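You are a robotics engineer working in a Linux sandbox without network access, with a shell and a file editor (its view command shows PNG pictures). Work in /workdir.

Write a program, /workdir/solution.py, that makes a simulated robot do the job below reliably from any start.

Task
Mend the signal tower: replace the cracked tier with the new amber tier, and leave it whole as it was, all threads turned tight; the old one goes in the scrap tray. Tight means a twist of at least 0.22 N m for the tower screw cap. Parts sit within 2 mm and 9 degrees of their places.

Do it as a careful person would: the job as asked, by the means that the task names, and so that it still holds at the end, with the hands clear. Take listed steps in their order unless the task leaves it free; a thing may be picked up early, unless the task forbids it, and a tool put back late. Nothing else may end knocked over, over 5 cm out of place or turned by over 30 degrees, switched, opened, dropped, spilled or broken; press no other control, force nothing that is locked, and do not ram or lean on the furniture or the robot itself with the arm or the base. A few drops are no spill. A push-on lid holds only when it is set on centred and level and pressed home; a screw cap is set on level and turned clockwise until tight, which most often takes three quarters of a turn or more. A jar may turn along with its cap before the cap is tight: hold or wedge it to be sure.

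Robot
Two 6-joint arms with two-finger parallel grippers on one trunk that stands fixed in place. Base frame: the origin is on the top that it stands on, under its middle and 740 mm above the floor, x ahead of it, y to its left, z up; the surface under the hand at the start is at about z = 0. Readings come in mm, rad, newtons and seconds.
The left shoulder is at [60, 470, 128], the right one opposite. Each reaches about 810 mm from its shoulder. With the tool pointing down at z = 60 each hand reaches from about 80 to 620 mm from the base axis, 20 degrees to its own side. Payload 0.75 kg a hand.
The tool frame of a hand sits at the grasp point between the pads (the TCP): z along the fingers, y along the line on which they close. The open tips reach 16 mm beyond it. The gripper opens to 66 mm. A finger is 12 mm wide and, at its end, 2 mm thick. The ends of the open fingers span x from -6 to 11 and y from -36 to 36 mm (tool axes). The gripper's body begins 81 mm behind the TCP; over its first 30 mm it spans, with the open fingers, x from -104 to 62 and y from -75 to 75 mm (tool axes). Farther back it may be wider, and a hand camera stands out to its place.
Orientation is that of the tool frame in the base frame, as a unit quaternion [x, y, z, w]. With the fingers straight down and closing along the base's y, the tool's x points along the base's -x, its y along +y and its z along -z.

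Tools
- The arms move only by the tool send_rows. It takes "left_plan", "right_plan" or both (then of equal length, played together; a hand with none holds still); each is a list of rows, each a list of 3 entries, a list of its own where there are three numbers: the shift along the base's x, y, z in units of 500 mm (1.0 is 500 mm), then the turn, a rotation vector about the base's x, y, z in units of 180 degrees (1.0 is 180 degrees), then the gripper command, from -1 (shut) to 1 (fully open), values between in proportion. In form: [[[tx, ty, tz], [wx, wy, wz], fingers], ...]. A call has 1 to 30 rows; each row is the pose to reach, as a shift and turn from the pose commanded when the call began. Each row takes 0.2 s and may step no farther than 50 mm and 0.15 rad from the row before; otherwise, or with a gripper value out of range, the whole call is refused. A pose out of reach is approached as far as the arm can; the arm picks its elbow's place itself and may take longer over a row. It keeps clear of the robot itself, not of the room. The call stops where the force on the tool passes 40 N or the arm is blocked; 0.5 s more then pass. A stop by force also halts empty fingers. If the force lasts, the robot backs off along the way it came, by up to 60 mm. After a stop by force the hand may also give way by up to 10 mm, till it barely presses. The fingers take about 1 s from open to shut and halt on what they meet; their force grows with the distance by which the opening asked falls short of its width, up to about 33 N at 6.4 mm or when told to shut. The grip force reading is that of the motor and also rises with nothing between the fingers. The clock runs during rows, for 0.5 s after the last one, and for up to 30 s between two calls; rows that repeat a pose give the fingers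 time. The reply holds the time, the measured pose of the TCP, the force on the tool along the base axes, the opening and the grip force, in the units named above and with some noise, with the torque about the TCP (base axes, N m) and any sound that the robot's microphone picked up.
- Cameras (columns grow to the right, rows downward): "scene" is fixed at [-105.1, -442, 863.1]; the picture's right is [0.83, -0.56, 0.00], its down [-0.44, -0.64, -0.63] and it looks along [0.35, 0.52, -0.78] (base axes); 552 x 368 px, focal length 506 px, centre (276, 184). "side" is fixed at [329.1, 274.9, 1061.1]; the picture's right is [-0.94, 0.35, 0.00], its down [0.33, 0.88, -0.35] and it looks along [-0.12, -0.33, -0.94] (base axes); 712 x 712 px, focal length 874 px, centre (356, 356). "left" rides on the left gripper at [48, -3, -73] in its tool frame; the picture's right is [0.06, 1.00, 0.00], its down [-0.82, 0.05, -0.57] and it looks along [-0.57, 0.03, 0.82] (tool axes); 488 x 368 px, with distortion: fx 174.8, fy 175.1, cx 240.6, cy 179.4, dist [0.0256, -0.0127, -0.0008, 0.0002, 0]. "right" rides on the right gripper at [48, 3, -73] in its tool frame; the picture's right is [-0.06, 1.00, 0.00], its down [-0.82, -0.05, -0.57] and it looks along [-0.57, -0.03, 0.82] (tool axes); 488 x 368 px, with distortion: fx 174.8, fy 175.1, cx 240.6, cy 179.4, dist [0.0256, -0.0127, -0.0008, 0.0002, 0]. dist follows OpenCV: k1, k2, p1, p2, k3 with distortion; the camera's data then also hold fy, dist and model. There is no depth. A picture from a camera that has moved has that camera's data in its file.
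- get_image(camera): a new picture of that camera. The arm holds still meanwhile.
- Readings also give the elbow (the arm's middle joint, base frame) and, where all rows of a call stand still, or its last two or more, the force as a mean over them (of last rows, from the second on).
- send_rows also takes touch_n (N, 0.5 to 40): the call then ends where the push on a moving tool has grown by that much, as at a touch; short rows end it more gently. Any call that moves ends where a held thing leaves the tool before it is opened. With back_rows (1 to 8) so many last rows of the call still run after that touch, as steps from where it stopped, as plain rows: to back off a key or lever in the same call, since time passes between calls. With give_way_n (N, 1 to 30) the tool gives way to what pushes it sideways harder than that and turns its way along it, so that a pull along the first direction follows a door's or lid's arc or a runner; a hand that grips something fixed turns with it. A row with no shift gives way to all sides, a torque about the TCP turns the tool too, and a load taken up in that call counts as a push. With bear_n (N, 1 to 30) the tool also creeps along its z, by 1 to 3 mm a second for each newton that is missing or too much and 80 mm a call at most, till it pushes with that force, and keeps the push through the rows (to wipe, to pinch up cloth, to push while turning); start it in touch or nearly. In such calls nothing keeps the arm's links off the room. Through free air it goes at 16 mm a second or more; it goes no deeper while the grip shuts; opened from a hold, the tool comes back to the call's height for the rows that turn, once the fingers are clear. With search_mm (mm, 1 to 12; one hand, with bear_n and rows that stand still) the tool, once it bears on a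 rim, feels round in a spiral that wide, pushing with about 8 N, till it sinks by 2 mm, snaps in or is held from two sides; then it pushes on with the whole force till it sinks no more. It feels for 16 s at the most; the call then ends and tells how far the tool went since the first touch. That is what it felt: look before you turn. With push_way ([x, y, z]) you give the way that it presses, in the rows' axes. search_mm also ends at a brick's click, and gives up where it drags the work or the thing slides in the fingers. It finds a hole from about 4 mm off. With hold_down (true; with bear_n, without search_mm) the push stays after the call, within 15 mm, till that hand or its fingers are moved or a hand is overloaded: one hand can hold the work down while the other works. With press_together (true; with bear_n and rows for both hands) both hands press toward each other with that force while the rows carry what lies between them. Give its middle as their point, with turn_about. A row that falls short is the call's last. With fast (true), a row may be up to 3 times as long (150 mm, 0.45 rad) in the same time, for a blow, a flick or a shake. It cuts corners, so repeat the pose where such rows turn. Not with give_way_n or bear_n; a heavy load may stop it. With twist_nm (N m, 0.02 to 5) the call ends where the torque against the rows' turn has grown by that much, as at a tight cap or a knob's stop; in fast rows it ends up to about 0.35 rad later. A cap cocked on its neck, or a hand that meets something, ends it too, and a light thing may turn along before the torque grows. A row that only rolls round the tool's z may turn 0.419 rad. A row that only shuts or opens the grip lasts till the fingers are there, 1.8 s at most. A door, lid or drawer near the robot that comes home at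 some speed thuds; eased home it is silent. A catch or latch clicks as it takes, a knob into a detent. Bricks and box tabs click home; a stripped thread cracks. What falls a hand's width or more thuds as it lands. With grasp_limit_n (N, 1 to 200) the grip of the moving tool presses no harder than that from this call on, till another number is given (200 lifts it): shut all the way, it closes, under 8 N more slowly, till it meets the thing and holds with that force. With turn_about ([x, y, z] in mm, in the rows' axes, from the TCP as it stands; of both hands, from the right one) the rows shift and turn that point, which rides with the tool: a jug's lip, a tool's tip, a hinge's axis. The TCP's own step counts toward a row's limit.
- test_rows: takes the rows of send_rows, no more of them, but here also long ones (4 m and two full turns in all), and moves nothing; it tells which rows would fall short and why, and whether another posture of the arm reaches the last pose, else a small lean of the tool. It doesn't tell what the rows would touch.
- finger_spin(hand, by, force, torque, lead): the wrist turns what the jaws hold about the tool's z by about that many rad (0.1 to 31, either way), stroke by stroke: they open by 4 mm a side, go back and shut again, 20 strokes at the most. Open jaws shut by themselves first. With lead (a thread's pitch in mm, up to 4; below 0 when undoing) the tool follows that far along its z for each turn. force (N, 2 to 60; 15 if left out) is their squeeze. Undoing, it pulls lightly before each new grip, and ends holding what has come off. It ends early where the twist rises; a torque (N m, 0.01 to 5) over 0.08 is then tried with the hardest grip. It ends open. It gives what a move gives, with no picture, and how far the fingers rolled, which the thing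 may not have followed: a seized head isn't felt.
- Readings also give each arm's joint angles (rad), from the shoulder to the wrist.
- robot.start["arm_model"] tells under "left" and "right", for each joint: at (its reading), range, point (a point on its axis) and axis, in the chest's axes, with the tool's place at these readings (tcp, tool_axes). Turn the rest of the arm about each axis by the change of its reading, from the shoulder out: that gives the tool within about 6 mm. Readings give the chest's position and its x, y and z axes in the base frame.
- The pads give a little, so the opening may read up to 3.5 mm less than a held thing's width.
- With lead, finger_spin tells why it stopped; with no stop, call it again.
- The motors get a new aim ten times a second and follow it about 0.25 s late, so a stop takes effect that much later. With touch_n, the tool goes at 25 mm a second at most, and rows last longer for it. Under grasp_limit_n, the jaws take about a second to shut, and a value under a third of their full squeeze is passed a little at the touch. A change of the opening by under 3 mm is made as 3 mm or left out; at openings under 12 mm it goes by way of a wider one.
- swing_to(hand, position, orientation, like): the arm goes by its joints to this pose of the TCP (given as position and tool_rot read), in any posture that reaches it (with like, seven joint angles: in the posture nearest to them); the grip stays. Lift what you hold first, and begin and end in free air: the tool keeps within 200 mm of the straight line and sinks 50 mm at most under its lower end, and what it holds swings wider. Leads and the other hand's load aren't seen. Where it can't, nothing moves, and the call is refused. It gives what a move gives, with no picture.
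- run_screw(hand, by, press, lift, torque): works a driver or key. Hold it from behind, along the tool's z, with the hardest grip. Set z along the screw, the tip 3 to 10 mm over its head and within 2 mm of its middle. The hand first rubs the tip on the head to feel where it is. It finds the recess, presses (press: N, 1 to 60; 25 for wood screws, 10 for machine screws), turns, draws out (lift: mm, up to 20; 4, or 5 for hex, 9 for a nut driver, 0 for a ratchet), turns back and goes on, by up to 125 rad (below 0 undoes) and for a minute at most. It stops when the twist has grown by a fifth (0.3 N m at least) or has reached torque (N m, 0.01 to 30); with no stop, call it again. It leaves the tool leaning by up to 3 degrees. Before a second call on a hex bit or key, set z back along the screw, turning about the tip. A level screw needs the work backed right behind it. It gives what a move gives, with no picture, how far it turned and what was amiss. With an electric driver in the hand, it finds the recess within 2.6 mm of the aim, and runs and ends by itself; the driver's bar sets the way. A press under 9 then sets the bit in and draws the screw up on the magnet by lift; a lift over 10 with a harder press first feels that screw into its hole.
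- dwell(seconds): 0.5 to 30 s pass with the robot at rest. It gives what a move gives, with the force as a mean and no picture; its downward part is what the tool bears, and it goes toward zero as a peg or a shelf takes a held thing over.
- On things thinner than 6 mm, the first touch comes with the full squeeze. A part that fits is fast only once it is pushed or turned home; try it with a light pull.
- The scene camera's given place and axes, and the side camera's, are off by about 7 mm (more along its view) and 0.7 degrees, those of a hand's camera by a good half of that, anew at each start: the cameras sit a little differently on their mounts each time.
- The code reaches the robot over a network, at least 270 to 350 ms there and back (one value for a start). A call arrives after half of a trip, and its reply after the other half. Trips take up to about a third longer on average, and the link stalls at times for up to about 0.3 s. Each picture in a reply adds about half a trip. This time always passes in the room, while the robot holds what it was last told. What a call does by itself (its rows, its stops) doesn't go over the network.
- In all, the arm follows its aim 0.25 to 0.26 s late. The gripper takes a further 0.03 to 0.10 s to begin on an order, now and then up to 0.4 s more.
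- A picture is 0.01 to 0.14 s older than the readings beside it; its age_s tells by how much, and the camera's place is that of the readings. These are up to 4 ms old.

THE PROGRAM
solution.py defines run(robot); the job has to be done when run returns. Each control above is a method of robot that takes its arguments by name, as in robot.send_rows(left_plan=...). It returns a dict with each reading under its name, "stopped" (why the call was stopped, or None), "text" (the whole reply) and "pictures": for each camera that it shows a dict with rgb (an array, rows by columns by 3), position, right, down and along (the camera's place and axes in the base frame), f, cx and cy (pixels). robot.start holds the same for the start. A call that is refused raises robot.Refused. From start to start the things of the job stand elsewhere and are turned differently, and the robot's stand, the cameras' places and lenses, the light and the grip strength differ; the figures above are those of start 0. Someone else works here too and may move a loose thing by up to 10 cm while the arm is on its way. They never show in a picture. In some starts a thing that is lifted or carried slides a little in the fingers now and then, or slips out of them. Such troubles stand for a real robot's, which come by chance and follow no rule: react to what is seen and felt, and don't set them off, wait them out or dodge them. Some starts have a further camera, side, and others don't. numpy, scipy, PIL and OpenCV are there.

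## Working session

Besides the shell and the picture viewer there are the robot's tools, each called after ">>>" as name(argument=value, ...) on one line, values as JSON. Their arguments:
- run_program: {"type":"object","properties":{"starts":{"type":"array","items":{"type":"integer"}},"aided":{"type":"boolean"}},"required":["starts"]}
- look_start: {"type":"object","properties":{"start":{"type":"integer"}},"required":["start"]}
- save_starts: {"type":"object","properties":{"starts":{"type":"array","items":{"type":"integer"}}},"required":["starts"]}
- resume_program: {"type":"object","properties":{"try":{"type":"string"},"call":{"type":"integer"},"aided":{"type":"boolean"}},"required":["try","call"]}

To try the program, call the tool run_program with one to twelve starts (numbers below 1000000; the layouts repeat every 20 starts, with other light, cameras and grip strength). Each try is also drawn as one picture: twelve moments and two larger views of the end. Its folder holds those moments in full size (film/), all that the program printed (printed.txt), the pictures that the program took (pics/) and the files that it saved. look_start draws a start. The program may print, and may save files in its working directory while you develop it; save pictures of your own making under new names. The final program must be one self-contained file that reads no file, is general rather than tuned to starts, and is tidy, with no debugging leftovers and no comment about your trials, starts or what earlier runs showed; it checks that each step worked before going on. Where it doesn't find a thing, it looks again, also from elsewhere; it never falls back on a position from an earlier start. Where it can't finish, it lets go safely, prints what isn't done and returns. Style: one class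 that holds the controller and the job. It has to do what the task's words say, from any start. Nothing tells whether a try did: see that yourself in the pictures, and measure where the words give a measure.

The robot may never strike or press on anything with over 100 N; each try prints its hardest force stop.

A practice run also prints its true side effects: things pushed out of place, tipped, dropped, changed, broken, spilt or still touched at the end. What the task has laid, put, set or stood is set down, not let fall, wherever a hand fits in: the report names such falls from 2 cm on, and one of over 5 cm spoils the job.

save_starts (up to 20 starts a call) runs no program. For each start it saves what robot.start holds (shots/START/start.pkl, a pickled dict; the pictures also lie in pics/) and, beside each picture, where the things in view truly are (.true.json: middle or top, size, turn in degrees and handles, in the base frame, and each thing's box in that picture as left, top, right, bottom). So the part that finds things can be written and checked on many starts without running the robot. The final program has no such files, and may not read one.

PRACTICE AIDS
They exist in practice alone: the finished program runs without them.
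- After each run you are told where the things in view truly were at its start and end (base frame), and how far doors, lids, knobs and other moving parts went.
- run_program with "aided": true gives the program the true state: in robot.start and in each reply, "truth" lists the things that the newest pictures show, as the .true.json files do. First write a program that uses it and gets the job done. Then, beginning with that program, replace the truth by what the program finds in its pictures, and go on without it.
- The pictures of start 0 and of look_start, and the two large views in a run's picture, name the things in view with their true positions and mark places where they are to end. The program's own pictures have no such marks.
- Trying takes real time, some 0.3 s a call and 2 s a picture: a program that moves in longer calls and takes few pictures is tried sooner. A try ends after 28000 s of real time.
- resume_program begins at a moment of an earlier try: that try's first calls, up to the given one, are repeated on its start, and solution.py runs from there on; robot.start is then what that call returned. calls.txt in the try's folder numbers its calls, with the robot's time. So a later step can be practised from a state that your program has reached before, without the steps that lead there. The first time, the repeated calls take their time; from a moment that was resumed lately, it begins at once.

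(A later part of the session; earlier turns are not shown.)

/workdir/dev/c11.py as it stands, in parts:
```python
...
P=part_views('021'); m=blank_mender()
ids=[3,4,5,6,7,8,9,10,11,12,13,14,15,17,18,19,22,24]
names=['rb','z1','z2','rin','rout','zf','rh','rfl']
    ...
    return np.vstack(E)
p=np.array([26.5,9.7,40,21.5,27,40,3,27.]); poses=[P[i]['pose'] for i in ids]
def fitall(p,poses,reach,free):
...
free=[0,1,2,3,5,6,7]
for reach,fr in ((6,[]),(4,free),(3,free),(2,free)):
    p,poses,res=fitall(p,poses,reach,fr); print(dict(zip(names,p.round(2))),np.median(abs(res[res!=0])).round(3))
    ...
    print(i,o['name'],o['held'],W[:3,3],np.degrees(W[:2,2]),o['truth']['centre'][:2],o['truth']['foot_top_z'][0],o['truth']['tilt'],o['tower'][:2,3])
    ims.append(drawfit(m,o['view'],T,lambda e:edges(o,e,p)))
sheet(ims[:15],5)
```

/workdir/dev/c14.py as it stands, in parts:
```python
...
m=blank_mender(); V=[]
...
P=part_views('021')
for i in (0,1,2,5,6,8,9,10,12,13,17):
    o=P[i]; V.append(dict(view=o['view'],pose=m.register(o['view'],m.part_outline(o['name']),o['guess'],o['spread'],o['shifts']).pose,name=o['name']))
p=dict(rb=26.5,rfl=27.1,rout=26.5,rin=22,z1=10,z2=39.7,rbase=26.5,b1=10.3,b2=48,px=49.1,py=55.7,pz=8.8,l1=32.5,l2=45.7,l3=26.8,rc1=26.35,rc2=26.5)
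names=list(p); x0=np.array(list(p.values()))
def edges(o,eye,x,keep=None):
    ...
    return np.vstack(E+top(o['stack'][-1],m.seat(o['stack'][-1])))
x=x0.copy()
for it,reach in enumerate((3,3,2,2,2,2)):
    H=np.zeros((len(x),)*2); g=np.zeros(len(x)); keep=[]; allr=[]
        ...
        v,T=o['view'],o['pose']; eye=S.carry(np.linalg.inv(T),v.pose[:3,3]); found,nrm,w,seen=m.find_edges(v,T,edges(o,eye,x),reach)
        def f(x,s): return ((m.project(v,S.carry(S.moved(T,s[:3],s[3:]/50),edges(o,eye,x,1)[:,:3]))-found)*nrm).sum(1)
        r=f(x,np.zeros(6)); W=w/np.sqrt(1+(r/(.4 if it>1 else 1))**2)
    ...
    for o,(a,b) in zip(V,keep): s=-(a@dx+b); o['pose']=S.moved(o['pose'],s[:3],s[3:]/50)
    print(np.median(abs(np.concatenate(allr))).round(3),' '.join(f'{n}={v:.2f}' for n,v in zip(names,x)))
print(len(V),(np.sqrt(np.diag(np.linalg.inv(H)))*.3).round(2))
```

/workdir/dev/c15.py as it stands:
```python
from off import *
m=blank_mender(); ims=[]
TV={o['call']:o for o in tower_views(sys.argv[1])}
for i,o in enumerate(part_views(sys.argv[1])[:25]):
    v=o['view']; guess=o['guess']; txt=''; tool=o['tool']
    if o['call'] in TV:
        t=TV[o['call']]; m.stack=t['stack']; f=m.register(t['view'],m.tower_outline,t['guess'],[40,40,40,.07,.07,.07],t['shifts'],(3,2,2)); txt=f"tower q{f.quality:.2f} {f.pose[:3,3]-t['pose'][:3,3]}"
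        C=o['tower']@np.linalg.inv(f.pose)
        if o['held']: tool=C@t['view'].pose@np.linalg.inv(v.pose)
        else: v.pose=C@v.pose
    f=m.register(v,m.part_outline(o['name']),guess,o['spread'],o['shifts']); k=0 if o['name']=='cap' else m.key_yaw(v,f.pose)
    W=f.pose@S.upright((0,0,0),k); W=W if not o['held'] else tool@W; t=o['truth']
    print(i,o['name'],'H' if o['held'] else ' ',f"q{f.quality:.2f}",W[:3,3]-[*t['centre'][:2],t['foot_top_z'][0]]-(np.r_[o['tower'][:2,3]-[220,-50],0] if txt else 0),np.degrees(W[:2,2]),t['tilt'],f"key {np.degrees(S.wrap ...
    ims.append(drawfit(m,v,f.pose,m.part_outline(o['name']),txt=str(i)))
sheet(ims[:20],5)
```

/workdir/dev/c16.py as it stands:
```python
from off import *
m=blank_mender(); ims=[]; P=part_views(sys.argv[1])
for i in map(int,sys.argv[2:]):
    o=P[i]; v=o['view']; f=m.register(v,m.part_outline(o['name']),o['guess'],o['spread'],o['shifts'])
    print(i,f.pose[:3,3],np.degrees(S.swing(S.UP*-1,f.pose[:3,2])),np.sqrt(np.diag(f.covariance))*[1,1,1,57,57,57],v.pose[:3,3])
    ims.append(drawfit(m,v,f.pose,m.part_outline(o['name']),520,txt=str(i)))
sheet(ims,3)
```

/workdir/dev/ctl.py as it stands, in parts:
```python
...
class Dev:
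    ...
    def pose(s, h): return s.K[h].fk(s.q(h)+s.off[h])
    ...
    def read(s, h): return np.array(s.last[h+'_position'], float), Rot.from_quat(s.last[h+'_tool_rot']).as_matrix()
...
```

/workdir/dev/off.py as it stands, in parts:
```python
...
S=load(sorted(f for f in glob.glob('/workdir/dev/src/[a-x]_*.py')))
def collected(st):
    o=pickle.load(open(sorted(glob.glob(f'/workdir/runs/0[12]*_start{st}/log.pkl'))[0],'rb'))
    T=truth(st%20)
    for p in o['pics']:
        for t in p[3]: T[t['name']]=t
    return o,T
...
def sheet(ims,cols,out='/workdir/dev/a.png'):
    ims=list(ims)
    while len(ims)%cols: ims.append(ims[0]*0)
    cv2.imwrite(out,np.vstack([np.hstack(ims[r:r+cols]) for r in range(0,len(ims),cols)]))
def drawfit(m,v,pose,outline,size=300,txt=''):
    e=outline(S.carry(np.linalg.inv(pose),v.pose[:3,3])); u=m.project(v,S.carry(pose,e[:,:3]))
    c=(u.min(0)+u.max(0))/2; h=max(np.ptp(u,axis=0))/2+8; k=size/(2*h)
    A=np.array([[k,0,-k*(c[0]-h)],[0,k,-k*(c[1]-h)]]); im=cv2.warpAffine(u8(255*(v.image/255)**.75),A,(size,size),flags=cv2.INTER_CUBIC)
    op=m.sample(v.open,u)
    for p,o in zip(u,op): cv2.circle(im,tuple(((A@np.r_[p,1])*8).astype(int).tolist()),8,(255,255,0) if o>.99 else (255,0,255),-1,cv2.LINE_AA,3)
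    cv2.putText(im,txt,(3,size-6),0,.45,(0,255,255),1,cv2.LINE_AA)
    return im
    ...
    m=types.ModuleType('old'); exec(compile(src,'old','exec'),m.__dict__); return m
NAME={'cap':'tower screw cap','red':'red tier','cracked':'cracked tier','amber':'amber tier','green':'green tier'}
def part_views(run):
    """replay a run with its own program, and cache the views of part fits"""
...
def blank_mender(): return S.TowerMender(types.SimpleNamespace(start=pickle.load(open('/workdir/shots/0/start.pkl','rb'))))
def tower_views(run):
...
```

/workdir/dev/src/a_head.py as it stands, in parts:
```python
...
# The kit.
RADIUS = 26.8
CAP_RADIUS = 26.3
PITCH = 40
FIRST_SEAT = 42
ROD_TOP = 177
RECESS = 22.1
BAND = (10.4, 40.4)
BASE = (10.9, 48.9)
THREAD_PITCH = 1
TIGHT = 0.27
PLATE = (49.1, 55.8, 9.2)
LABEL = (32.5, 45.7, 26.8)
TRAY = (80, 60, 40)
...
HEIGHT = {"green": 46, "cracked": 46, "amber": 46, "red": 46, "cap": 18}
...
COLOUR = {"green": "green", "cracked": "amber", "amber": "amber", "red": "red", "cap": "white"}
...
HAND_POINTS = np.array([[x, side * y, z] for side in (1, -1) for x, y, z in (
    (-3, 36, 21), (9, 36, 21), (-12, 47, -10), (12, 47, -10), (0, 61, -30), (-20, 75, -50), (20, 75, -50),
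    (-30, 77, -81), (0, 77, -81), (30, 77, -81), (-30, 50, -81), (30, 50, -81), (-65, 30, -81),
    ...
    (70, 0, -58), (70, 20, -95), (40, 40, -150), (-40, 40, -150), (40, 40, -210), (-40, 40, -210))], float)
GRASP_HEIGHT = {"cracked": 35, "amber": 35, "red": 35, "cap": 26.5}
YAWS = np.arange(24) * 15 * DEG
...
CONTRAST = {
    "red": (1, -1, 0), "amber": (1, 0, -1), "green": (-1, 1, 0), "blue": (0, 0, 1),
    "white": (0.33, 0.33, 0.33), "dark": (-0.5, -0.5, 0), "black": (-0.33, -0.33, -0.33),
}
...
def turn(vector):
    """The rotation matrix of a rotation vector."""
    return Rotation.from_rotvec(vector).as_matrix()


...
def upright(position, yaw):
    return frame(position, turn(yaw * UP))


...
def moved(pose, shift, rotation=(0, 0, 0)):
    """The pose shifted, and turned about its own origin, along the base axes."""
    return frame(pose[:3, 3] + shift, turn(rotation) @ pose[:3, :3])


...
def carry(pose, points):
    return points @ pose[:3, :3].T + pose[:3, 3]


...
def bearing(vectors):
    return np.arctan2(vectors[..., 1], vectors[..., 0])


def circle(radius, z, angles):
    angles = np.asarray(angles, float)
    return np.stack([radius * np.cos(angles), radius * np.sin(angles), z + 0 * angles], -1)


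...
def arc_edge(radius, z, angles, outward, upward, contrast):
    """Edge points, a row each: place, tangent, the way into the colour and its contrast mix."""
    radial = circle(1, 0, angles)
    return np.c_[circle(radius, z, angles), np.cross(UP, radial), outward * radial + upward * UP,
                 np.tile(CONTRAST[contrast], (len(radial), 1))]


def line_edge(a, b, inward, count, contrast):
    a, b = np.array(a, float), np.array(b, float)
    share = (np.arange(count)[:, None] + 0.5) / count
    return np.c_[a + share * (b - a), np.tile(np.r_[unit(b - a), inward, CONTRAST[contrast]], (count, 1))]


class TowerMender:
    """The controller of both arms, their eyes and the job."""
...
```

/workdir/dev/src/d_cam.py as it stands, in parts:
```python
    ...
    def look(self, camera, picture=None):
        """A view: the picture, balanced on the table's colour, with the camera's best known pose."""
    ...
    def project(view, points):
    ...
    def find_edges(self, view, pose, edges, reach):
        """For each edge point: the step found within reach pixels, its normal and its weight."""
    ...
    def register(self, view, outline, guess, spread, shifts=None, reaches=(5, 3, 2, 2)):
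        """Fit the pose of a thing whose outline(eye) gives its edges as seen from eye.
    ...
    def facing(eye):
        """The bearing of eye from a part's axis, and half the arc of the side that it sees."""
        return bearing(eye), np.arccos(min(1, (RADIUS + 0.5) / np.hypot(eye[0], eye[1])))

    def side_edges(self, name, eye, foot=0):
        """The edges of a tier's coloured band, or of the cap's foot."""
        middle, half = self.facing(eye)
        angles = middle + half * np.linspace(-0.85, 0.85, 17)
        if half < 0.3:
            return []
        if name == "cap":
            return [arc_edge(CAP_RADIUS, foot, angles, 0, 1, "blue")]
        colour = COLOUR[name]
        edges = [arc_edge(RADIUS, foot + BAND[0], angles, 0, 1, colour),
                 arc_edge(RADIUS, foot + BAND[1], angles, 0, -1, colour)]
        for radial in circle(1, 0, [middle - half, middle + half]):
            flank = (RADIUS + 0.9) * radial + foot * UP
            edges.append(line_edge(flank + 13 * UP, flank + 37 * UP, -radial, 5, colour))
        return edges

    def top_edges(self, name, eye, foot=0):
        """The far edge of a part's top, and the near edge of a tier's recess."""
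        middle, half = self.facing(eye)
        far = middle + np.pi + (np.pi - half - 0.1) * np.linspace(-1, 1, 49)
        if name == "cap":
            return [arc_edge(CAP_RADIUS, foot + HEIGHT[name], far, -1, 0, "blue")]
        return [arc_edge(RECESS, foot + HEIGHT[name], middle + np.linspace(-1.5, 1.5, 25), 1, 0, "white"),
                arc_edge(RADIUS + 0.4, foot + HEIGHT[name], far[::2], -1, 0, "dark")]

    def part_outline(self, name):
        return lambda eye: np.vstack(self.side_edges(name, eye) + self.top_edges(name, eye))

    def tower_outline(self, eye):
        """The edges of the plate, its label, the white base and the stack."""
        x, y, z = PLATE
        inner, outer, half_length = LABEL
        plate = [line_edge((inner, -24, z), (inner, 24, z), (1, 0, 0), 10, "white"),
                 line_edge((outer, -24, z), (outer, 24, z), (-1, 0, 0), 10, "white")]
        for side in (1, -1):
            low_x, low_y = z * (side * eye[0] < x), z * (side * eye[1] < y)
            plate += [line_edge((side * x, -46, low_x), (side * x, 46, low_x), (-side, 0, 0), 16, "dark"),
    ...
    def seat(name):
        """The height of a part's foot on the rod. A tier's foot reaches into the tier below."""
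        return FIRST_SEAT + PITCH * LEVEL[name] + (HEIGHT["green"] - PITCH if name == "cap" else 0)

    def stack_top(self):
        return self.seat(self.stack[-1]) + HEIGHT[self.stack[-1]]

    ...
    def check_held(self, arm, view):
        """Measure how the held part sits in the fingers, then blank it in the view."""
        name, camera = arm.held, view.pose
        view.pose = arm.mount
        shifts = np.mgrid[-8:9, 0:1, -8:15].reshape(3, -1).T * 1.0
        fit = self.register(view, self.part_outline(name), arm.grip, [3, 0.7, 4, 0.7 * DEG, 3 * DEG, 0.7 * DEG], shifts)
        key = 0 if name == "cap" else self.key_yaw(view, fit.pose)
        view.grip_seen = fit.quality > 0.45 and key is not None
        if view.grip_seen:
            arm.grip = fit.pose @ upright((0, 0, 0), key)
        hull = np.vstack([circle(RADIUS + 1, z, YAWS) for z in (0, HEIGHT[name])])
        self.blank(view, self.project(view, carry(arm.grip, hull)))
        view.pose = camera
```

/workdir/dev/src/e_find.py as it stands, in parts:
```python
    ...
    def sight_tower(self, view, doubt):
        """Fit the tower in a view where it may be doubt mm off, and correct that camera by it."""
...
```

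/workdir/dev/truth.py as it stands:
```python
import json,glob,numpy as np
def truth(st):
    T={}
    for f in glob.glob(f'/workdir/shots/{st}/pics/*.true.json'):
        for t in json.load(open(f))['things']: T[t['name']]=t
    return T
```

View /workdir/dev/a.png

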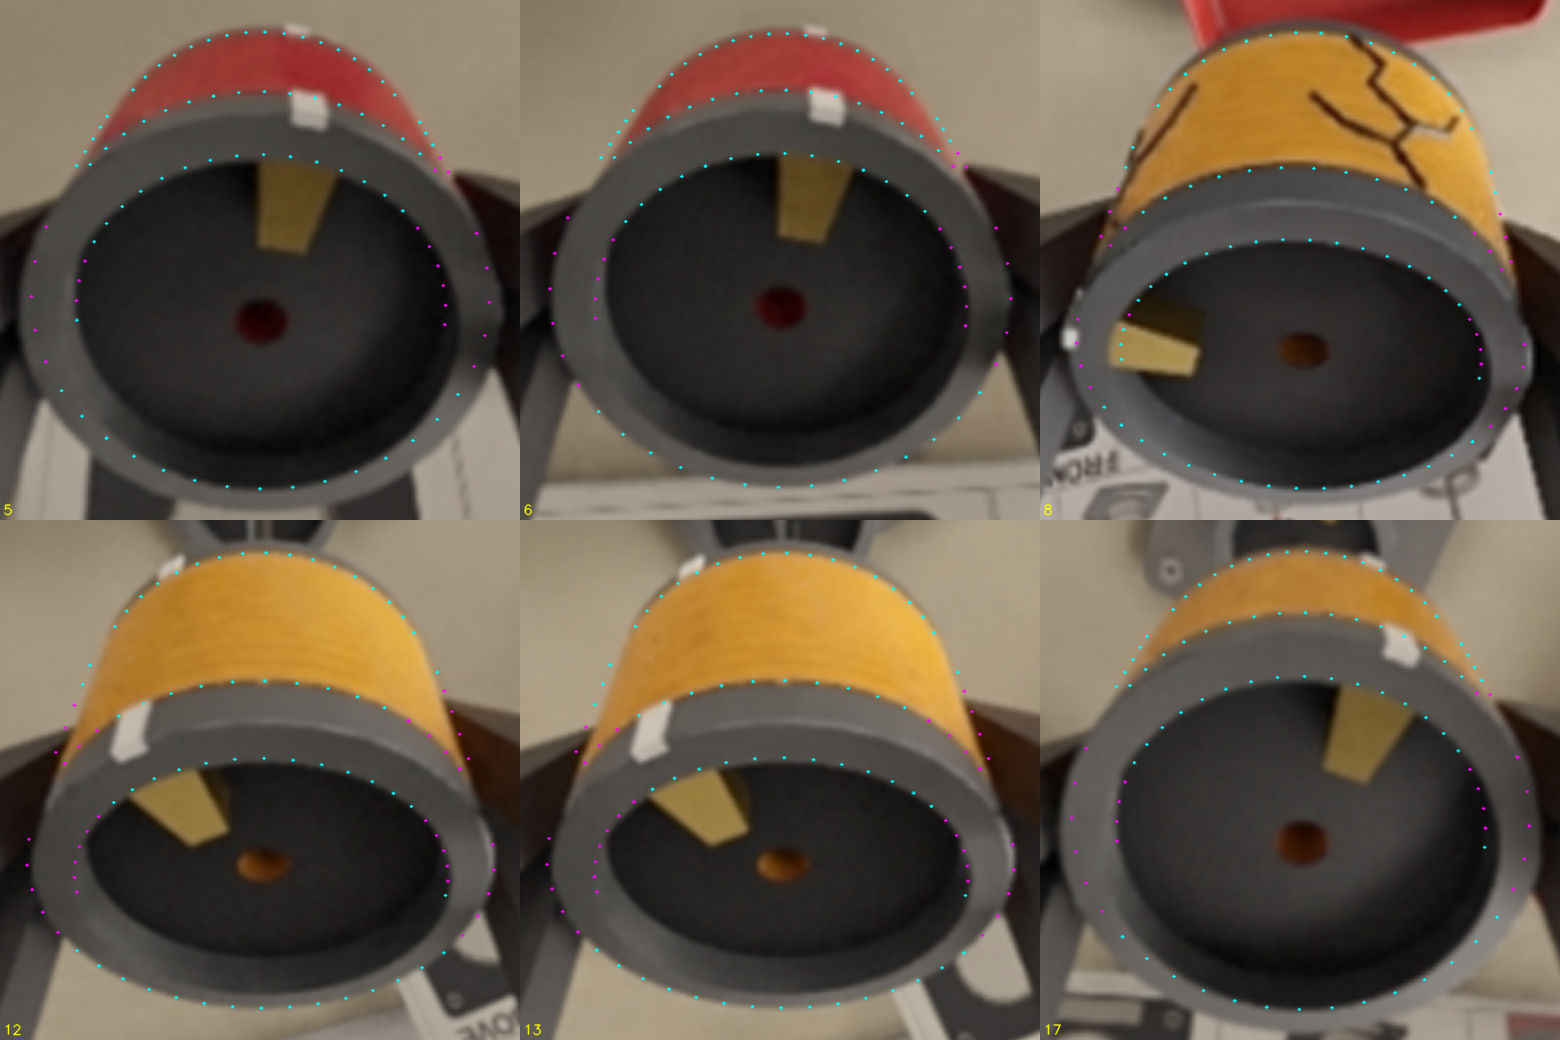

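```bash
cd /workdir; python3 - <<'E'
s=open('dev/c14.py').read()
s=s.replace("""    o=P[i]; V.append(dict(view=o['view'],pose=m.register(o['view'],m.part_outline(o['name']),o['guess'],o['spread'],o['shifts']).pose,name=o['name']))""",
"""    o=P[i]; pose=m.register(o['view'],m.part_outline(o['name']),o['guess'],o['spread'],o['shifts']).pose
    if o['held']: o['view'].open[:]=1
    if i in (5,8,9,17): pose=S.moved(pose,[0.5,0,-3])
    V.append(dict(view=o['view'],pose=pose,name=o['name'],i=i,o=o))""")
s=s.replace("rc1=26.35,rc2=26.5)","rc1=26.35,rc2=26.5,bcol=0,bwh=0,bdk=0,bbl=0,f=0,k1=0)")
s=s.replace("""        def f(x,s): return ((m.project(v,S.carry(S.moved(T,s[:3],s[3:]/50),edges(o,eye,x,1)[:,:3]))-found)*nrm).sum(1)""",
"""        e=edges(o,eye,x); kind=np.select([e[:,9]==.33,e[:,9]==-.5,e[:,11]==1],[1,2,3],0)
        def f(x,s):
            v2=types.SimpleNamespace(pose=v.pose,focal=v.focal*(1+x[-2]/100*FREE),centre=v.centre,distortion=np.array(v.distortion)+[x[-1]/100*FREE,0,0,0,0])
            return ((m.project(v2,S.carry(S.moved(T,s[:3],s[3:]/50),edges(o,eye,x,1)[:,:3]))-found)*nrm).sum(1)-x[-6:-2][kind]""")
s=s.replace("x=x0.copy()","x=x0.copy(); FREE=int(sys.argv[1])").replace("(3,3,2,2,2,2)","(5,3,3,2,2,2,2,2,2,2)").replace("    print(np.median","    if it>7: print(np.median")
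s+='''
ims=[]
for o,r in zip(V,allr):
    if 'name' in o:
        q=o['o']; W=o['pose'] if not q['held'] else q['tool']@o['pose']; print(o['i'],o['name'],(W[2,3]-q['truth']['foot_top_z'][0]).round(1),np.degrees(W[:2,2]),np.median(abs(r)).round(2))
        if o['i'] in (5,6,8,12,13,17): ims.append(drawfit(m,o['view'],o['pose'],lambda e:edges(o,e,x),520))
print([ (o['pose'][2,3]).round(1) for o in V[:34]])
sheet(ims,3)
'''
open('dev/c17.py','w').write(s)
E
python3 dev/c17.py 1 | sed 's/np.float64//g' | head -3;  python3 dev/c17.py 0 | sed 's/np.float64//g'
```

```text
0.188 rb=24.54 rfl=25.48 rout=24.63 rin=20.97 z1=13.12 z2=39.34 rbase=24.44 b1=11.94 b2=46.77 px=47.58 py=53.53 pz=8.92 l1=32.96 l2=44.15 l3=25.04 rc1=25.13 rc2=25.20 bcol=0.43 bwh=0.31 bdk=0.19 bbl=-0.47 f=-4.19 k1=7.55
0.19 rb=24.43 rfl=25.34 rout=24.51 rin=20.89 z1=13.25 z2=39.16 rbase=24.41 b1=12.01 b2=46.67 px=47.54 py=53.46 pz=8.42 l1=33.14 l2=44.17 l3=24.94 rc1=25.07 rc2=25.16 bcol=0.47 bwh=0.33 bdk=0.21 bbl=-0.49 f=-4.54 k1=8.15
85 [0.06 0.07 0.08 0.07 0.12 0.1  0.07 0.24 0.22 0.12 0.13 0.2  0.09 0.11 0.09 0.09 0.09 0.02 0.02 0.05 0.06 0.38 0.57]
0.169 rb=25.75 rfl=26.29 rout=25.47 rin=21.66 z1=12.51 z2=39.07 rbase=25.91 b1=13.04 b2=45.77 px=47.04 py=53.62 pz=8.81 l1=32.62 l2=44.00 l3=25.41 rc1=26.11 rc2=26.12 bcol=0.59 bwh=0.53 bdk=0.69 bbl=-0.47 f=0.00 k1=0.00
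0.17 rb=25.75 rfl=26.29 rout=25.47 rin=21.66 z1=12.51 z2=39.07 rbase=25.91 b1=13.03 b2=45.77 px=47.03 py=53.62 pz=8.81 l1=32.62 l2=44.00 l3=25.42 rc1=26.11 rc2=26.12 bcol=0.59 bwh=0.53 bdk=0.69 bbl=-0.47 f=0.00 k1=0.00Traceback (most recent call last):
  File "/workdir/dev/c17.py", line 54, in <module>
    print(len(V),(np.sqrt(np.diag(np.linalg.inv(H)))*.3).round(2))
                                  ~~~~~~~~~~~~~^^^
    ainv = _umath_linalg.inv(a, signature=signature)
    raise LinAlgError("Singular matrix")
numpy.linalg.LinAlgError: Singular matrix
```

```bash
cd /workdir; python3 - <<'E'
s=open('dev/c11.py').read()
s=s.replace("ids=[3,4,5,6,7,8,9,10,11,12,13,14,15,17,18,19,22,24]","ids=[5,6,8,9,12,13,17,18,22]\nfor i in ids: P[i]['view'].open[:]=1")
s=s.replace("poses=[P[i]['pose'] for i in ids]","""poses=[]
p=np.array([27,9.5,39.5,22.4,27,39.7,3.2,27.4])
for i in ids:
    o=P[i]; poses.append(m.register(o['view'],lambda e:edges(o,e,p),o['guess'],o['spread'],o['shifts']).pose)""")
s=s.replace("((6,[]),(4,free),(3,free),(2,free))","((4,[]),(3,free),(2,free),(2,free))").replace("lambda e:edges(o,e,p)))\nsheet(ims[:15],5)","lambda e:edges(o,e,p),520))\nsheet([ims[k] for k in (0,1,2,4,6,8)],3)")
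open('dev/c18.py','w').write(s)
E
python3 dev/c18.py | sed 's/np.float64//g'
```

```text
{'rb': (27.0), 'z1': (9.5), 'z2': (39.5), 'rin': (22.4), 'rout': (27.0), 'zf': (39.7), 'rh': (3.2), 'rfl': (27.4)} 0.216
{'rb': (27.53), 'z1': (8.3), 'z2': (39.09), 'rin': (22.93), 'rout': (27.0), 'zf': (39.33), 'rh': (3.33), 'rfl': (27.89)} 0.178
{'rb': (27.47), 'z1': (8.55), 'z2': (39.14), 'rin': (22.88), 'rout': (27.0), 'zf': (39.35), 'rh': (3.33), 'rfl': (27.84)} 0.145
{'rb': (27.49), 'z1': (8.54), 'z2': (39.16), 'rin': (22.89), 'rout': (27.0), 'zf': (39.34), 'rh': (3.33), 'rfl': (27.84)} 0.148
5 red red [382.08 -78.21 107.76] [1.46 1.01] [382.0, -86.0] 109.0 1 [217.76 -46.01]
6 red red [379.83 -80.83  44.85] [-0.12 -0.25] [380.0, -89.0] 41.0 0 [217.76 -46.01]
8 cracked cracked [238.66 192.97 265.02] [-0.99  0.67] [244.0, 187.0] 263.0 1 [217.26 -46.5 ]
9 cracked cracked [270.12 194.1   43.47] [ 1.62 -1.29] [276.0, 190.0] 41.0 3 [217.26 -46.5 ]
12 amber amber [218.66 -45.11 208.43] [ 0.09 -0.61] [219.0, -48.0] 205.0 1 [218.73 -46.18]
13 amber amber [219.31 -47.46 184.1 ] [ 0.77 -0.71] [220.0, -51.0] 181.0 1 [218.68 -46.46]
17 amber amber [220.51 -43.15 192.86] [0.54 0.74] [222.0, -48.0] 196.0 0 [218.13 -45.67]
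18 amber amber [217.64 -45.66 187.63] [0.24 0.11] [221.0, -50.0] 185.0 0 [217.83 -45.92]
22 amber amber [218.23 -44.47 194.65] [0.85 0.62] [219.0, -49.0] 197.0 0 [219.18 -46.02]
```

View /workdir/dev/a.png

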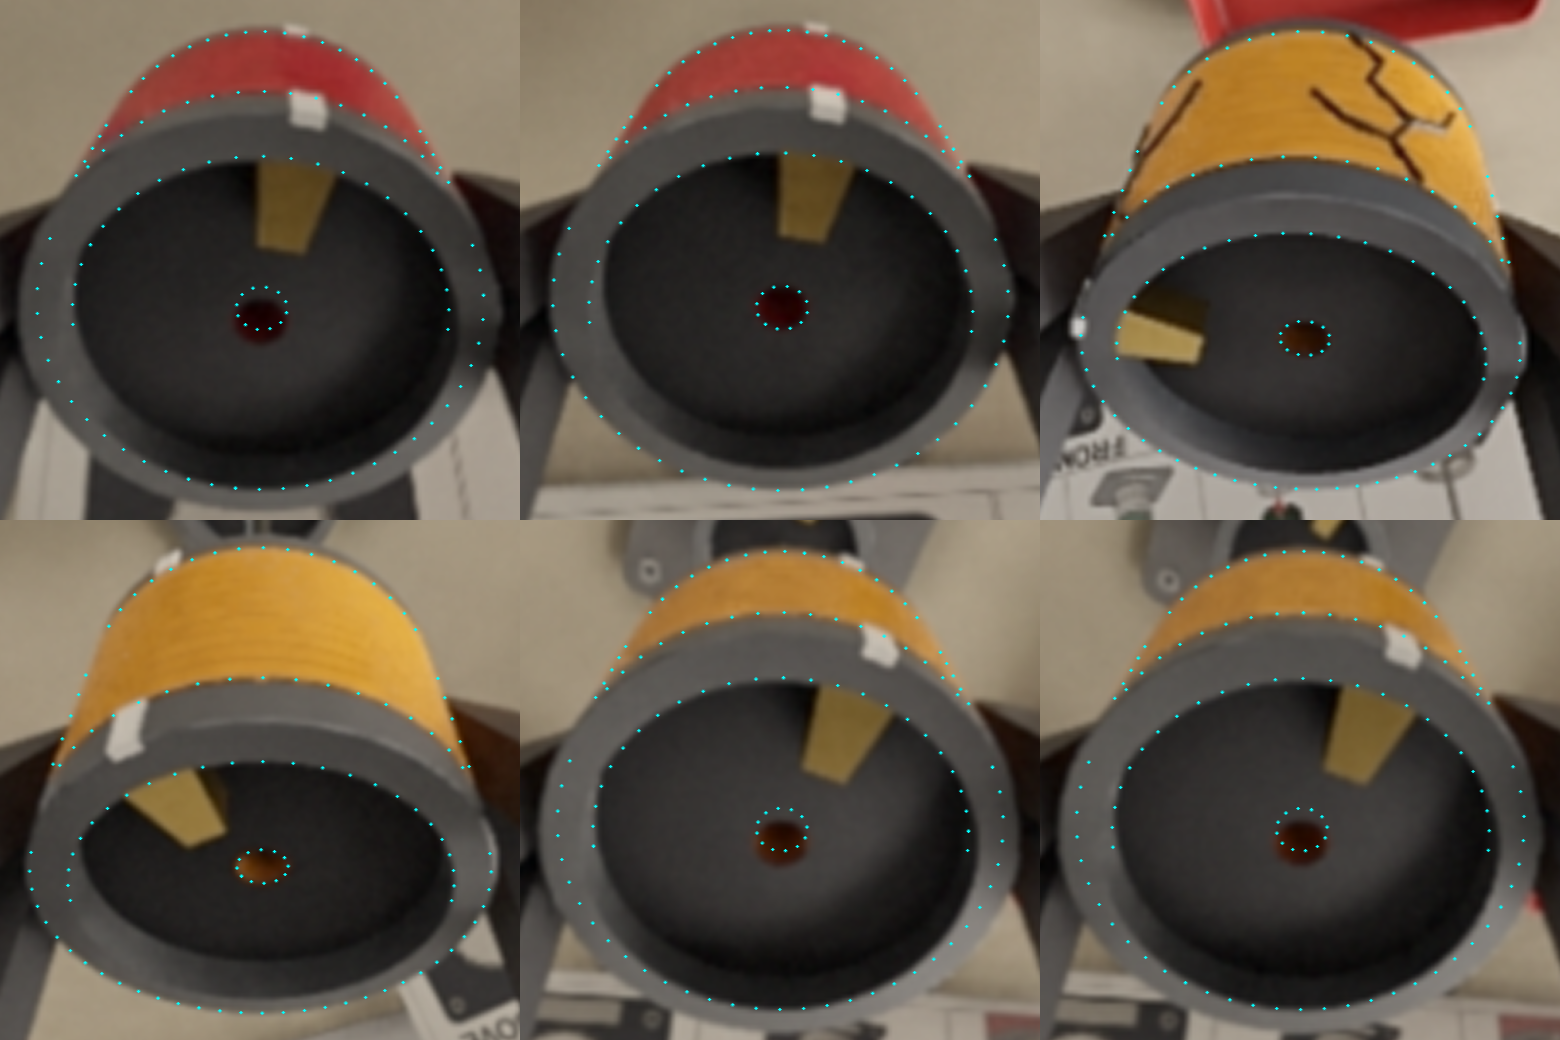

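```bash
cd /workdir; cat > dev/c19.py <<'E'
from off import *
m=blank_mender(); V=[]
S.CONTRAST.update(purple=(0,-1,1),bluet=(-1,0,1)); COL=dict(S.COLOUR,purple='purple',blue='bluet')
def loose(T,names):
    c=np.array(T['red tier']['centre'])*[1,1,0]
    return [(n,S.turn(np.pi*S.UP)@(np.array(T[n+' tier']['centre'])*[1,1,0]-c)) for n in names if n+' tier' in T]
for o in tower_views('021')[:30]: V.append(dict(view=o['view'],pose=o['pose'],stack=o['stack'],loose=loose(truth(0),['purple','blue']+['amber']*(o['call']<155)),tag=o['call']))
for st in range(100,120):
    o,T=collected(st); k=S.TowerMender(types.SimpleNamespace(start=o['start'])); k.tower=S.upright(np.array(T['red tier']['centre'])*[1,1,0],np.pi)
    for p in [p for p in o['pics'] if p[0] in S.HANDS]:
        k.state=p[1]; v=k.look(p[0],p[2]); ok=k.sight_tower(v,70 if not k.arms[p[0]].sightings else 25)
        f=k.register(v,k.tower_outline,k.tower,[40,40,40,.07,.07,.07])
        if ok and len(k.arms[p[0]].sightings)>1: V.append(dict(view=v,pose=f.pose,stack=list(k.stack),loose=loose(T,['purple','blue','amber']),tag=st))
for o in V: o['z0']=S.carry(np.linalg.inv(o['pose']),o['view'].pose[:3,3])[2]
P=part_views('021')
for i in (0,1,2,6,8,9,10,12,13):
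    o=P[i]; pose=m.register(o['view'],m.part_outline(o['name']),o['guess'],o['spread'],o['shifts']).pose
    if o['held']: o['view'].open[:]=1
    if i in (8,9): pose=S.moved(pose,[0.5,0,-2.5])
    V+=[dict(view=o['view'],pose=pose,name=o['name'],i=i,o=o)]
p=dict(rb=27,rfl=27.4,rout=27,rin=22.4,z1=9.5,z2=39.5,rbase=27,b1=10.3,b2=48,px=49.1,py=55.7,pz=8.8,l1=32.5,l2=45.7,l3=26.8,rc1=26.35,rc2=26.5)
names=list(p); x0=np.array(list(p.values()),float)
def edges(o,eye,x,keep=None):
    q=types.SimpleNamespace(**dict(zip(names,x)))
    def side(n,foot,eye):
        middle,half=m.facing(eye); ang=middle+half*np.linspace(-.85,.85,17)
        if n=='cap': return [S.arc_edge(q.rc1,foot,ang,0,1,'blue')]
        c=COL[n]; return [S.arc_edge(q.rb,foot+q.z1,ang,0,1,c),S.arc_edge(q.rb,foot+q.z2,ang,0,-1,c)]+[S.line_edge(q.rfl*r+(foot+13)*S.UP,q.rfl*r+(foot+37)*S.UP,-r,5,c) for r in S.circle(1,0,[middle-half,middle+half])]
    def top(n,foot,eye):
        middle,half=m.facing(eye); far=middle+np.pi+(np.pi-half-.1)*np.linspace(-1,1,49)
        if n=='cap': return [S.arc_edge(q.rc2,foot+18,far,-1,0,'blue')]
        return [S.arc_edge(q.rin,foot+46,middle+np.linspace(-1.1,1.1,19),1,0,'white'),S.arc_edge(q.rout,foot+46,far[::2],-1,0,'dark')]
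    if 'name' in o: return np.vstack(side(o['name'],0,eye)+top(o['name'],0,eye))
    middle,half=m.facing(eye); ang=middle+half*np.linspace(-.85,.85,17)
    z=q.pz; pl=[S.line_edge((q.l1,-24,z),(q.l1,24,z),(1,0,0),10,'white'),S.line_edge((q.l2,-24,z),(q.l2,24,z),(-1,0,0),10,'white')]
    for s in (1,-1):
        lx,ly=z*(s*eye[0]<49),z*(s*eye[1]<56)
        pl+=[S.line_edge((s*q.px,-46,lx),(s*q.px,46,lx),(-s,0,0),16,'dark'),S.line_edge((-39,s*q.py,ly),(39,s*q.py,ly),(0,-s,0),14,'dark'),S.line_edge((34.5,s*q.l3,z),(43.7,s*q.l3,z),(0,-s,0),3,'white')]
    pl=np.vstack(pl); m.stack=o['stack']
    if keep is None:
        sight=pl[:,None,:3]+np.linspace(0,1,200)[:,None]*(eye-pl[:,None,:3]); o['keep']=~((np.hypot(sight[...,0],sight[...,1])<29.5)&(sight[...,2]<m.stack_top()+2)).any(1)
    E=[pl[o['keep']],S.arc_edge(q.rbase,q.b1,ang,0,1,'white'),S.arc_edge(q.rbase,q.b2,ang,0,-1,'white')]
    for n in o['stack']: E+=side(n,m.seat(n),eye)
    E+=top(o['stack'][-1],m.seat(o['stack'][-1]),eye)
    for n,c in o['loose']*LOOSE:
        q2=q; q=types.SimpleNamespace(**dict(zip(names,x0))); e=np.vstack(side(n,0,eye-c)+top(n,0,eye-c)); q=q2; e[:,:3]+=c; E.append(e)
    return np.vstack(E)
for LOOSE,fixed in ((1,[]),(0,['rb','rout','rin','z1','z2'])):
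  x=x0.copy(); prior=np.array([1e6 if n in fixed else .05 for n in names])
  for it,reach in enumerate((4,3,3,2,2,2,2)):
    H=np.zeros((len(x),)*2); g=np.zeros(len(x)); keep=[]; allr=[]
    for o in V:
        v,T=o['view'],o['pose']; eye=S.carry(np.linalg.inv(T),v.pose[:3,3]); found,nrm,w,seen=m.find_edges(v,T,edges(o,eye,x),reach)
        def f(x,s): return ((m.project(v,S.carry(S.moved(T,s[:3],s[3:]/50),edges(o,eye,x,1)[:,:3]))-found)*nrm).sum(1)
        r=f(x,np.zeros(6)); W=w/np.sqrt(1+(r/(.5 if it>1 else 1.5))**2)
        A=np.array([(f(x+.01*e,np.zeros(6))-r)/.01 for e in np.eye(len(x))]).T*W[:,None]; B=np.array([(f(x,.01*e)-r)/.01 for e in np.eye(6)]).T*W[:,None]
        Bi=np.linalg.inv(B.T@B+1e-3*np.eye(6))@B.T; A2=A-B@(Bi@A); H+=A2.T@A2; g+=A2.T@(r*W); keep.append((Bi@A,Bi@(r*W))); allr.append(r[w>0])
    dx=-np.linalg.solve(H+np.diag(prior),g+prior*(x-x0)); x+=dx
    for o,(a,b) in zip(V,keep): s=-(a@dx+b); o['pose']=S.moved(o['pose'],s[:3],s[3:]/50)
  print(np.median(abs(np.concatenate(allr))).round(3),' '.join(f'{n}={v:.2f}' for n,v in zip(names,x)))
  dz=[(o['tag'],round(o['z0']),round(S.carry(np.linalg.inv(o['pose']),o['view'].pose[:3,3])[2]-o['z0'],1)) for o in V if 'z0' in o]
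  print(' '.join(f'{a}:{b}:{c}' for a,b,c in dz[:30])); print('collected',np.percentile([c for a,b,c in dz[30:]],[10,50,90]))
  print([(o['i'],float(((o['pose'] if not o['o']['held'] else o['o']['tool']@o['pose'])[2,3]-o['o']['truth']['foot_top_z'][0]).round(1))) for o in V if 'name' in o])
E
time python3 dev/c19.py
```

```text
0.238 rb=26.26 rfl=27.53 rout=26.96 rin=21.40 z1=10.52 z2=41.01 rbase=26.25 b1=9.98 b2=48.81 px=48.66 py=55.46 pz=8.52 l1=31.97 l2=45.47 l3=26.65 rc1=25.79 rc2=25.37
8:372:12.9 11:381:5.0 13:375:-4.0 15:344:-2.3 19:367:-3.9 21:345:-2.8 24:370:10.6 25:375:4.7 28:322:-3.6 92:374:6.3 93:377:3.1 97:282:-1.6 99:291:-1.0 123:373:8.7 124:379:1.7 128:233:-1.9 151:384:4.9 152:382:-1.6 168:300:-1.2 170:276:-1.9 194:230:-2.0 199:377:10.1 200:378:0.9 204:244:-2.1 206:253:-2.7 217:312:0.6 219:301:-6.9 248:251:-4.0 253:377:10.5 254:379:1.4
collected [-3.3 -2.8 -2.1]
[(0, 4.8), (1, 2.3), (2, 1.0), (6, 5.4), (8, 3.5), (9, 4.0), (10, 4.2), (12, 4.5), (13, 4.2)]
0.186 rb=27.00 rfl=28.45 rout=27.00 rin=22.40 z1=9.50 z2=39.50 rbase=26.82 b1=10.07 b2=47.85 px=49.62 py=56.50 pz=8.96 l1=32.65 l2=46.45 l3=27.19 rc1=27.12 rc2=26.75
8:372:-4.0 11:381:-2.8 13:375:2.1 15:344:1.2 19:367:2.0 21:345:1.1 24:370:-4.8 25:375:-2.8 28:322:1.9 92:374:-4.0 93:377:-7.4 97:282:-0.9 99:291:-0.1 123:373:-3.6 124:379:-13.8 128:233:-2.3 151:384:-2.0 152:382:-26.0 168:300:4.2 170:276:2.9 194:230:0.1 199:377:-2.4 200:378:-9.5 204:244:-1.0 206:253:-1.3 217:312:4.6 219:301:5.8 248:251:-2.6 253:377:-1.8 254:379:-8.2
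collected [1.39 1.7  2.2 ]
[(0, -1.9), (1, -2.4), (2, -3.3), (6, 4.4), (8, 2.6), (9, 3.2), (10, 2.4), (12, 3.9), (13, 3.6)]
real	1m25.821s
user	1m24.743s
sys	0m2.395s
```

```bash
cd /workdir; python3 - <<'E'
p='dev/src/d_cam.py'; s=open(p).read()
s=s.replace('(RADIUS + 0.9) * radial','(RADIUS + 0.8) * radial')
s=s.replace('arc_edge(RADIUS + 0.4, foot + HEIGHT[name], far[::2], -1, 0, "dark")','arc_edge(RADIUS + 0.35, foot + HEIGHT[name], far[::2], -1, 0, "dark")')
s=s.replace('middle + np.linspace(-1.5, 1.5, 25)','middle + np.linspace(-1.2, 1.2, 21)')
s=s.replace('''    def part_outline(self, name):
        return lambda eye: np.vstack(self.side_edges(name, eye) + self.top_edges(name, eye))
''','''    def part_outline(self, name):
        """The edges of a part seen from close by, where a tier also shows its hole and all its rim."""
        def outline(eye):
            edges = self.side_edges(name, eye) + self.top_edges(name, eye)
            if name != "cap":
                edges.append(arc_edge(RECESS, HEIGHT[name], bearing(-eye) + np.linspace(-1, 1, 13), 1, 0, "white"))
            if name != "cap" and name not in self.stack:
                edges.append(arc_edge(HOLE, PITCH, YAWS[::2], -1, 0, COLOUR[name]))
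            return np.vstack(edges)
        return outline
''')
s=s.replace('''        name, camera = arm.held, view.pose
        view.pose = arm.mount
''','''        name, camera, unblanked = arm.held, view.pose, view.open
        view.pose, view.open = arm.mount, np.ones_like(view.open)
''').replace('''        hull = np.vstack([circle(RADIUS + 1, z, YAWS) for z in (0, HEIGHT[name])])
''','''        view.open, hull = unblanked, np.vstack([circle(RADIUS + 1, z, YAWS) for z in (0, HEIGHT[name])])
''')
open(p,'w').write(s)
p='dev/src/a_head.py'; s=open(p).read()
s=s.replace('RADIUS = 26.8\nCAP_RADIUS = 26.3\n','RADIUS = 26.35\nCAP_RADIUS = 25.7\nHOLE = 3.1\n').replace('RECESS = 22.1\nBAND = (10.4, 40.4)\nBASE = (10.9, 48.9)\n','RECESS = 21.7\nBAND = (10.4, 40.4)\nBASE = (10, 48.8)\n').replace('PLATE = (49.1, 55.8, 9.2)','PLATE = (48.6, 55.4, 8.5)').replace('LABEL = (32.5, 45.7, 26.8)','LABEL = (32, 45.4, 26.6)')
s=s.replace('(-3, 36, 21), (9, 36, 21)','(-3, 36, 18), (9, 36, 18)').replace('{"cracked": 35, "amber": 35, "red": 35, "cap": 26.5}','{"cracked": 34, "amber": 34, "red": 34, "cap": 23.5}')
open(p,'w').write(s)
s=open('dev/c15.py').read()
s=s.replace("    f=m.register(v,m.part","    m.stack=[o['name']]*o['rod']\n    if o['held']: v.open[:]=1\n    f=m.register(v,m.part")
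open('dev/c15.py','w').write(s)
E
python3 dev/c15.py 021
```

```text
0 cap   q0.97 [-2.85  0.64  0.51] [-0.05  0.17] 0 key -180.0 tower q0.86 [-0.56 -0.13  3.01]
1 cap H q0.82 [6.42 2.89 1.95] [-0.82  6.12] 0 key 100.9 
2 cap H q0.73 [7.22 2.76 1.35] [-0.71  6.01] 1 key 101.2 
3 red   q0.92 [ 1.5   1.77 -0.68] [-0.1   0.01] 0 key 1.2 tower q0.83 [-0.62 -0.17  2.98]
4 red   q0.94 [1.15 0.27 0.11] [-0.15 -0.12] 0 key 1.0 tower q0.86 [-0.58 -0.06  2.41]
5 red H q0.60 [-2.07  7.37  6.3 ] [0.24 0.84] 1 key 1.3 
6 red H q0.65 [-1.88  7.78  5.74] [-0.34 -0.14] 0 key 0.8 
7 cracked   q0.92 [-0.04  0.44 -0.43] [ 0.16 -0.13] 0 key -1.2 tower q0.91 [-0.22  1.22  4.41]
8 cracked H q0.77 [-8.08  6.54  4.05] [-1.2   0.69] 1 key -0.6 
9 cracked H q0.71 [-8.49  4.5   4.75] [ 1.28 -1.14] 3 key -1.0 
10 amber   q0.87 [2.11 0.3  4.93] [-0.23 -0.02] 0 key 0.6 
11 amber   q0.86 [2.02 0.2  4.57] [-0.25  0.05] 0 key 0.6 
12 amber H q0.69 [-0.8   0.6   3.96] [ 0.22 -0.12] 1 key -0.4 tower q0.79 [-0.48  0.15  2.43]
13 amber H q0.70 [-0.81  0.83  3.05] [ 0.65 -0.56] 1 key 0.1 tower q0.80 [-0.49  0.11  2.54]
14 amber   q0.85 [-0.27  1.67 -0.44] [-0.16  0.17] 0 key 0.8 tower q0.86 [-0.8   0.56  3.3 ]
15 amber   q0.90 [0.41 1.36 0.18] [0.08 0.11] 0 key 0.9 tower q0.82 [-0.72 -0.27  3.07]
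16 amber   q0.93 [-0.57 -0.26  0.96] [0.15 0.01] 0 key 1.1 tower q0.84 [-0.77 -0.37  3.68]
17 amber H q0.63 [-1.28  1.39  6.18] [-0.74  0.67] 0 key 1.2 tower q0.63 [-0.33 -0.12  2.34]
18 amber H q0.63 [-1.93  1.03  6.69] [-0.27  0.45] 0 key 1.8 tower q0.65 [-0.39  0.16  1.01]
19 amber   q0.91 [-1.2   0.37  0.44] [0.05 0.13] 0 key 0.8 tower q0.82 [-0.87 -0.61  4.95]
20 amber   q0.91 [-0.29  1.    0.22] [0.02 0.12] 0 key 0.9 tower q0.83 [-0.77 -0.39  3.87]
21 amber   q0.90 [-0.12 -0.29  0.92] [0.04 0.01] 0 key 1.1 tower q0.83 [-0.81 -0.47  4.23]
22 amber H q0.64 [-1.96  0.93  5.79] [-0.49  0.44] 0 key 1.3 tower q0.69 [-0.4   0.13  1.37]
23 amber H q0.64 [-2.28  1.43  7.18] [-0.77  0.39] 0 key 1.8 tower q0.66 [-0.39  0.21  0.75]
24 amber   q0.93 [-1.67  0.26  0.27] [ 0.06 -0.01] 0 key 1.3 tower q0.83 [-0.75 -0.45  4.23]
```

```bash
cd /workdir; sed -i 's/    o=P\[i\]; v=o\[.view.\]; f=/    o=P[i]; v=o["view"]; m.stack=[o["name"]]*o["rod"]; v.open[:]=1 if o["held"] else v.open; f=/' dev/c16.py; python3 dev/c16.py 021 0 1 2 5 8 17
```

```text
0 [221.1  -47.87 171.39] [173.71  46.55  -0.  ] [0.22 0.12 0.36 0.38 0.39 0.01] [153.14 -58.44 321.83]
1 [ 0.67  1.25 23.35] [ 0.55 -6.46  0.  ] [0.12 0.13 0.2  0.52 0.7  0.7 ] [ 45.1    4.85 -72.36]
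2 [ 0.62  1.26 23.46] [ 0.33 -6.77  0.  ] [0.12 0.15 0.28 0.57 0.72 0.7 ] [ 45.1    4.85 -72.36]
5 [-0.82  1.46 35.5 ] [ 0.2  -1.06  0.  ] [0.12 0.18 0.15 0.25 0.15 0.7 ] [ 44.36   5.08 -71.87]
8 [ 8.1   0.49 33.95] [ 0.09 11.21 -0.  ] [0.13 0.16 0.15 0.25 0.15 0.68] [ 50.97   1.65 -76.03]
17 [ 0.64  0.88 35.91] [ 0.3  -0.38  0.  ] [0.12 0.18 0.14 0.25 0.15 0.7 ] [ 44.6    4.83 -71.8 ]
```

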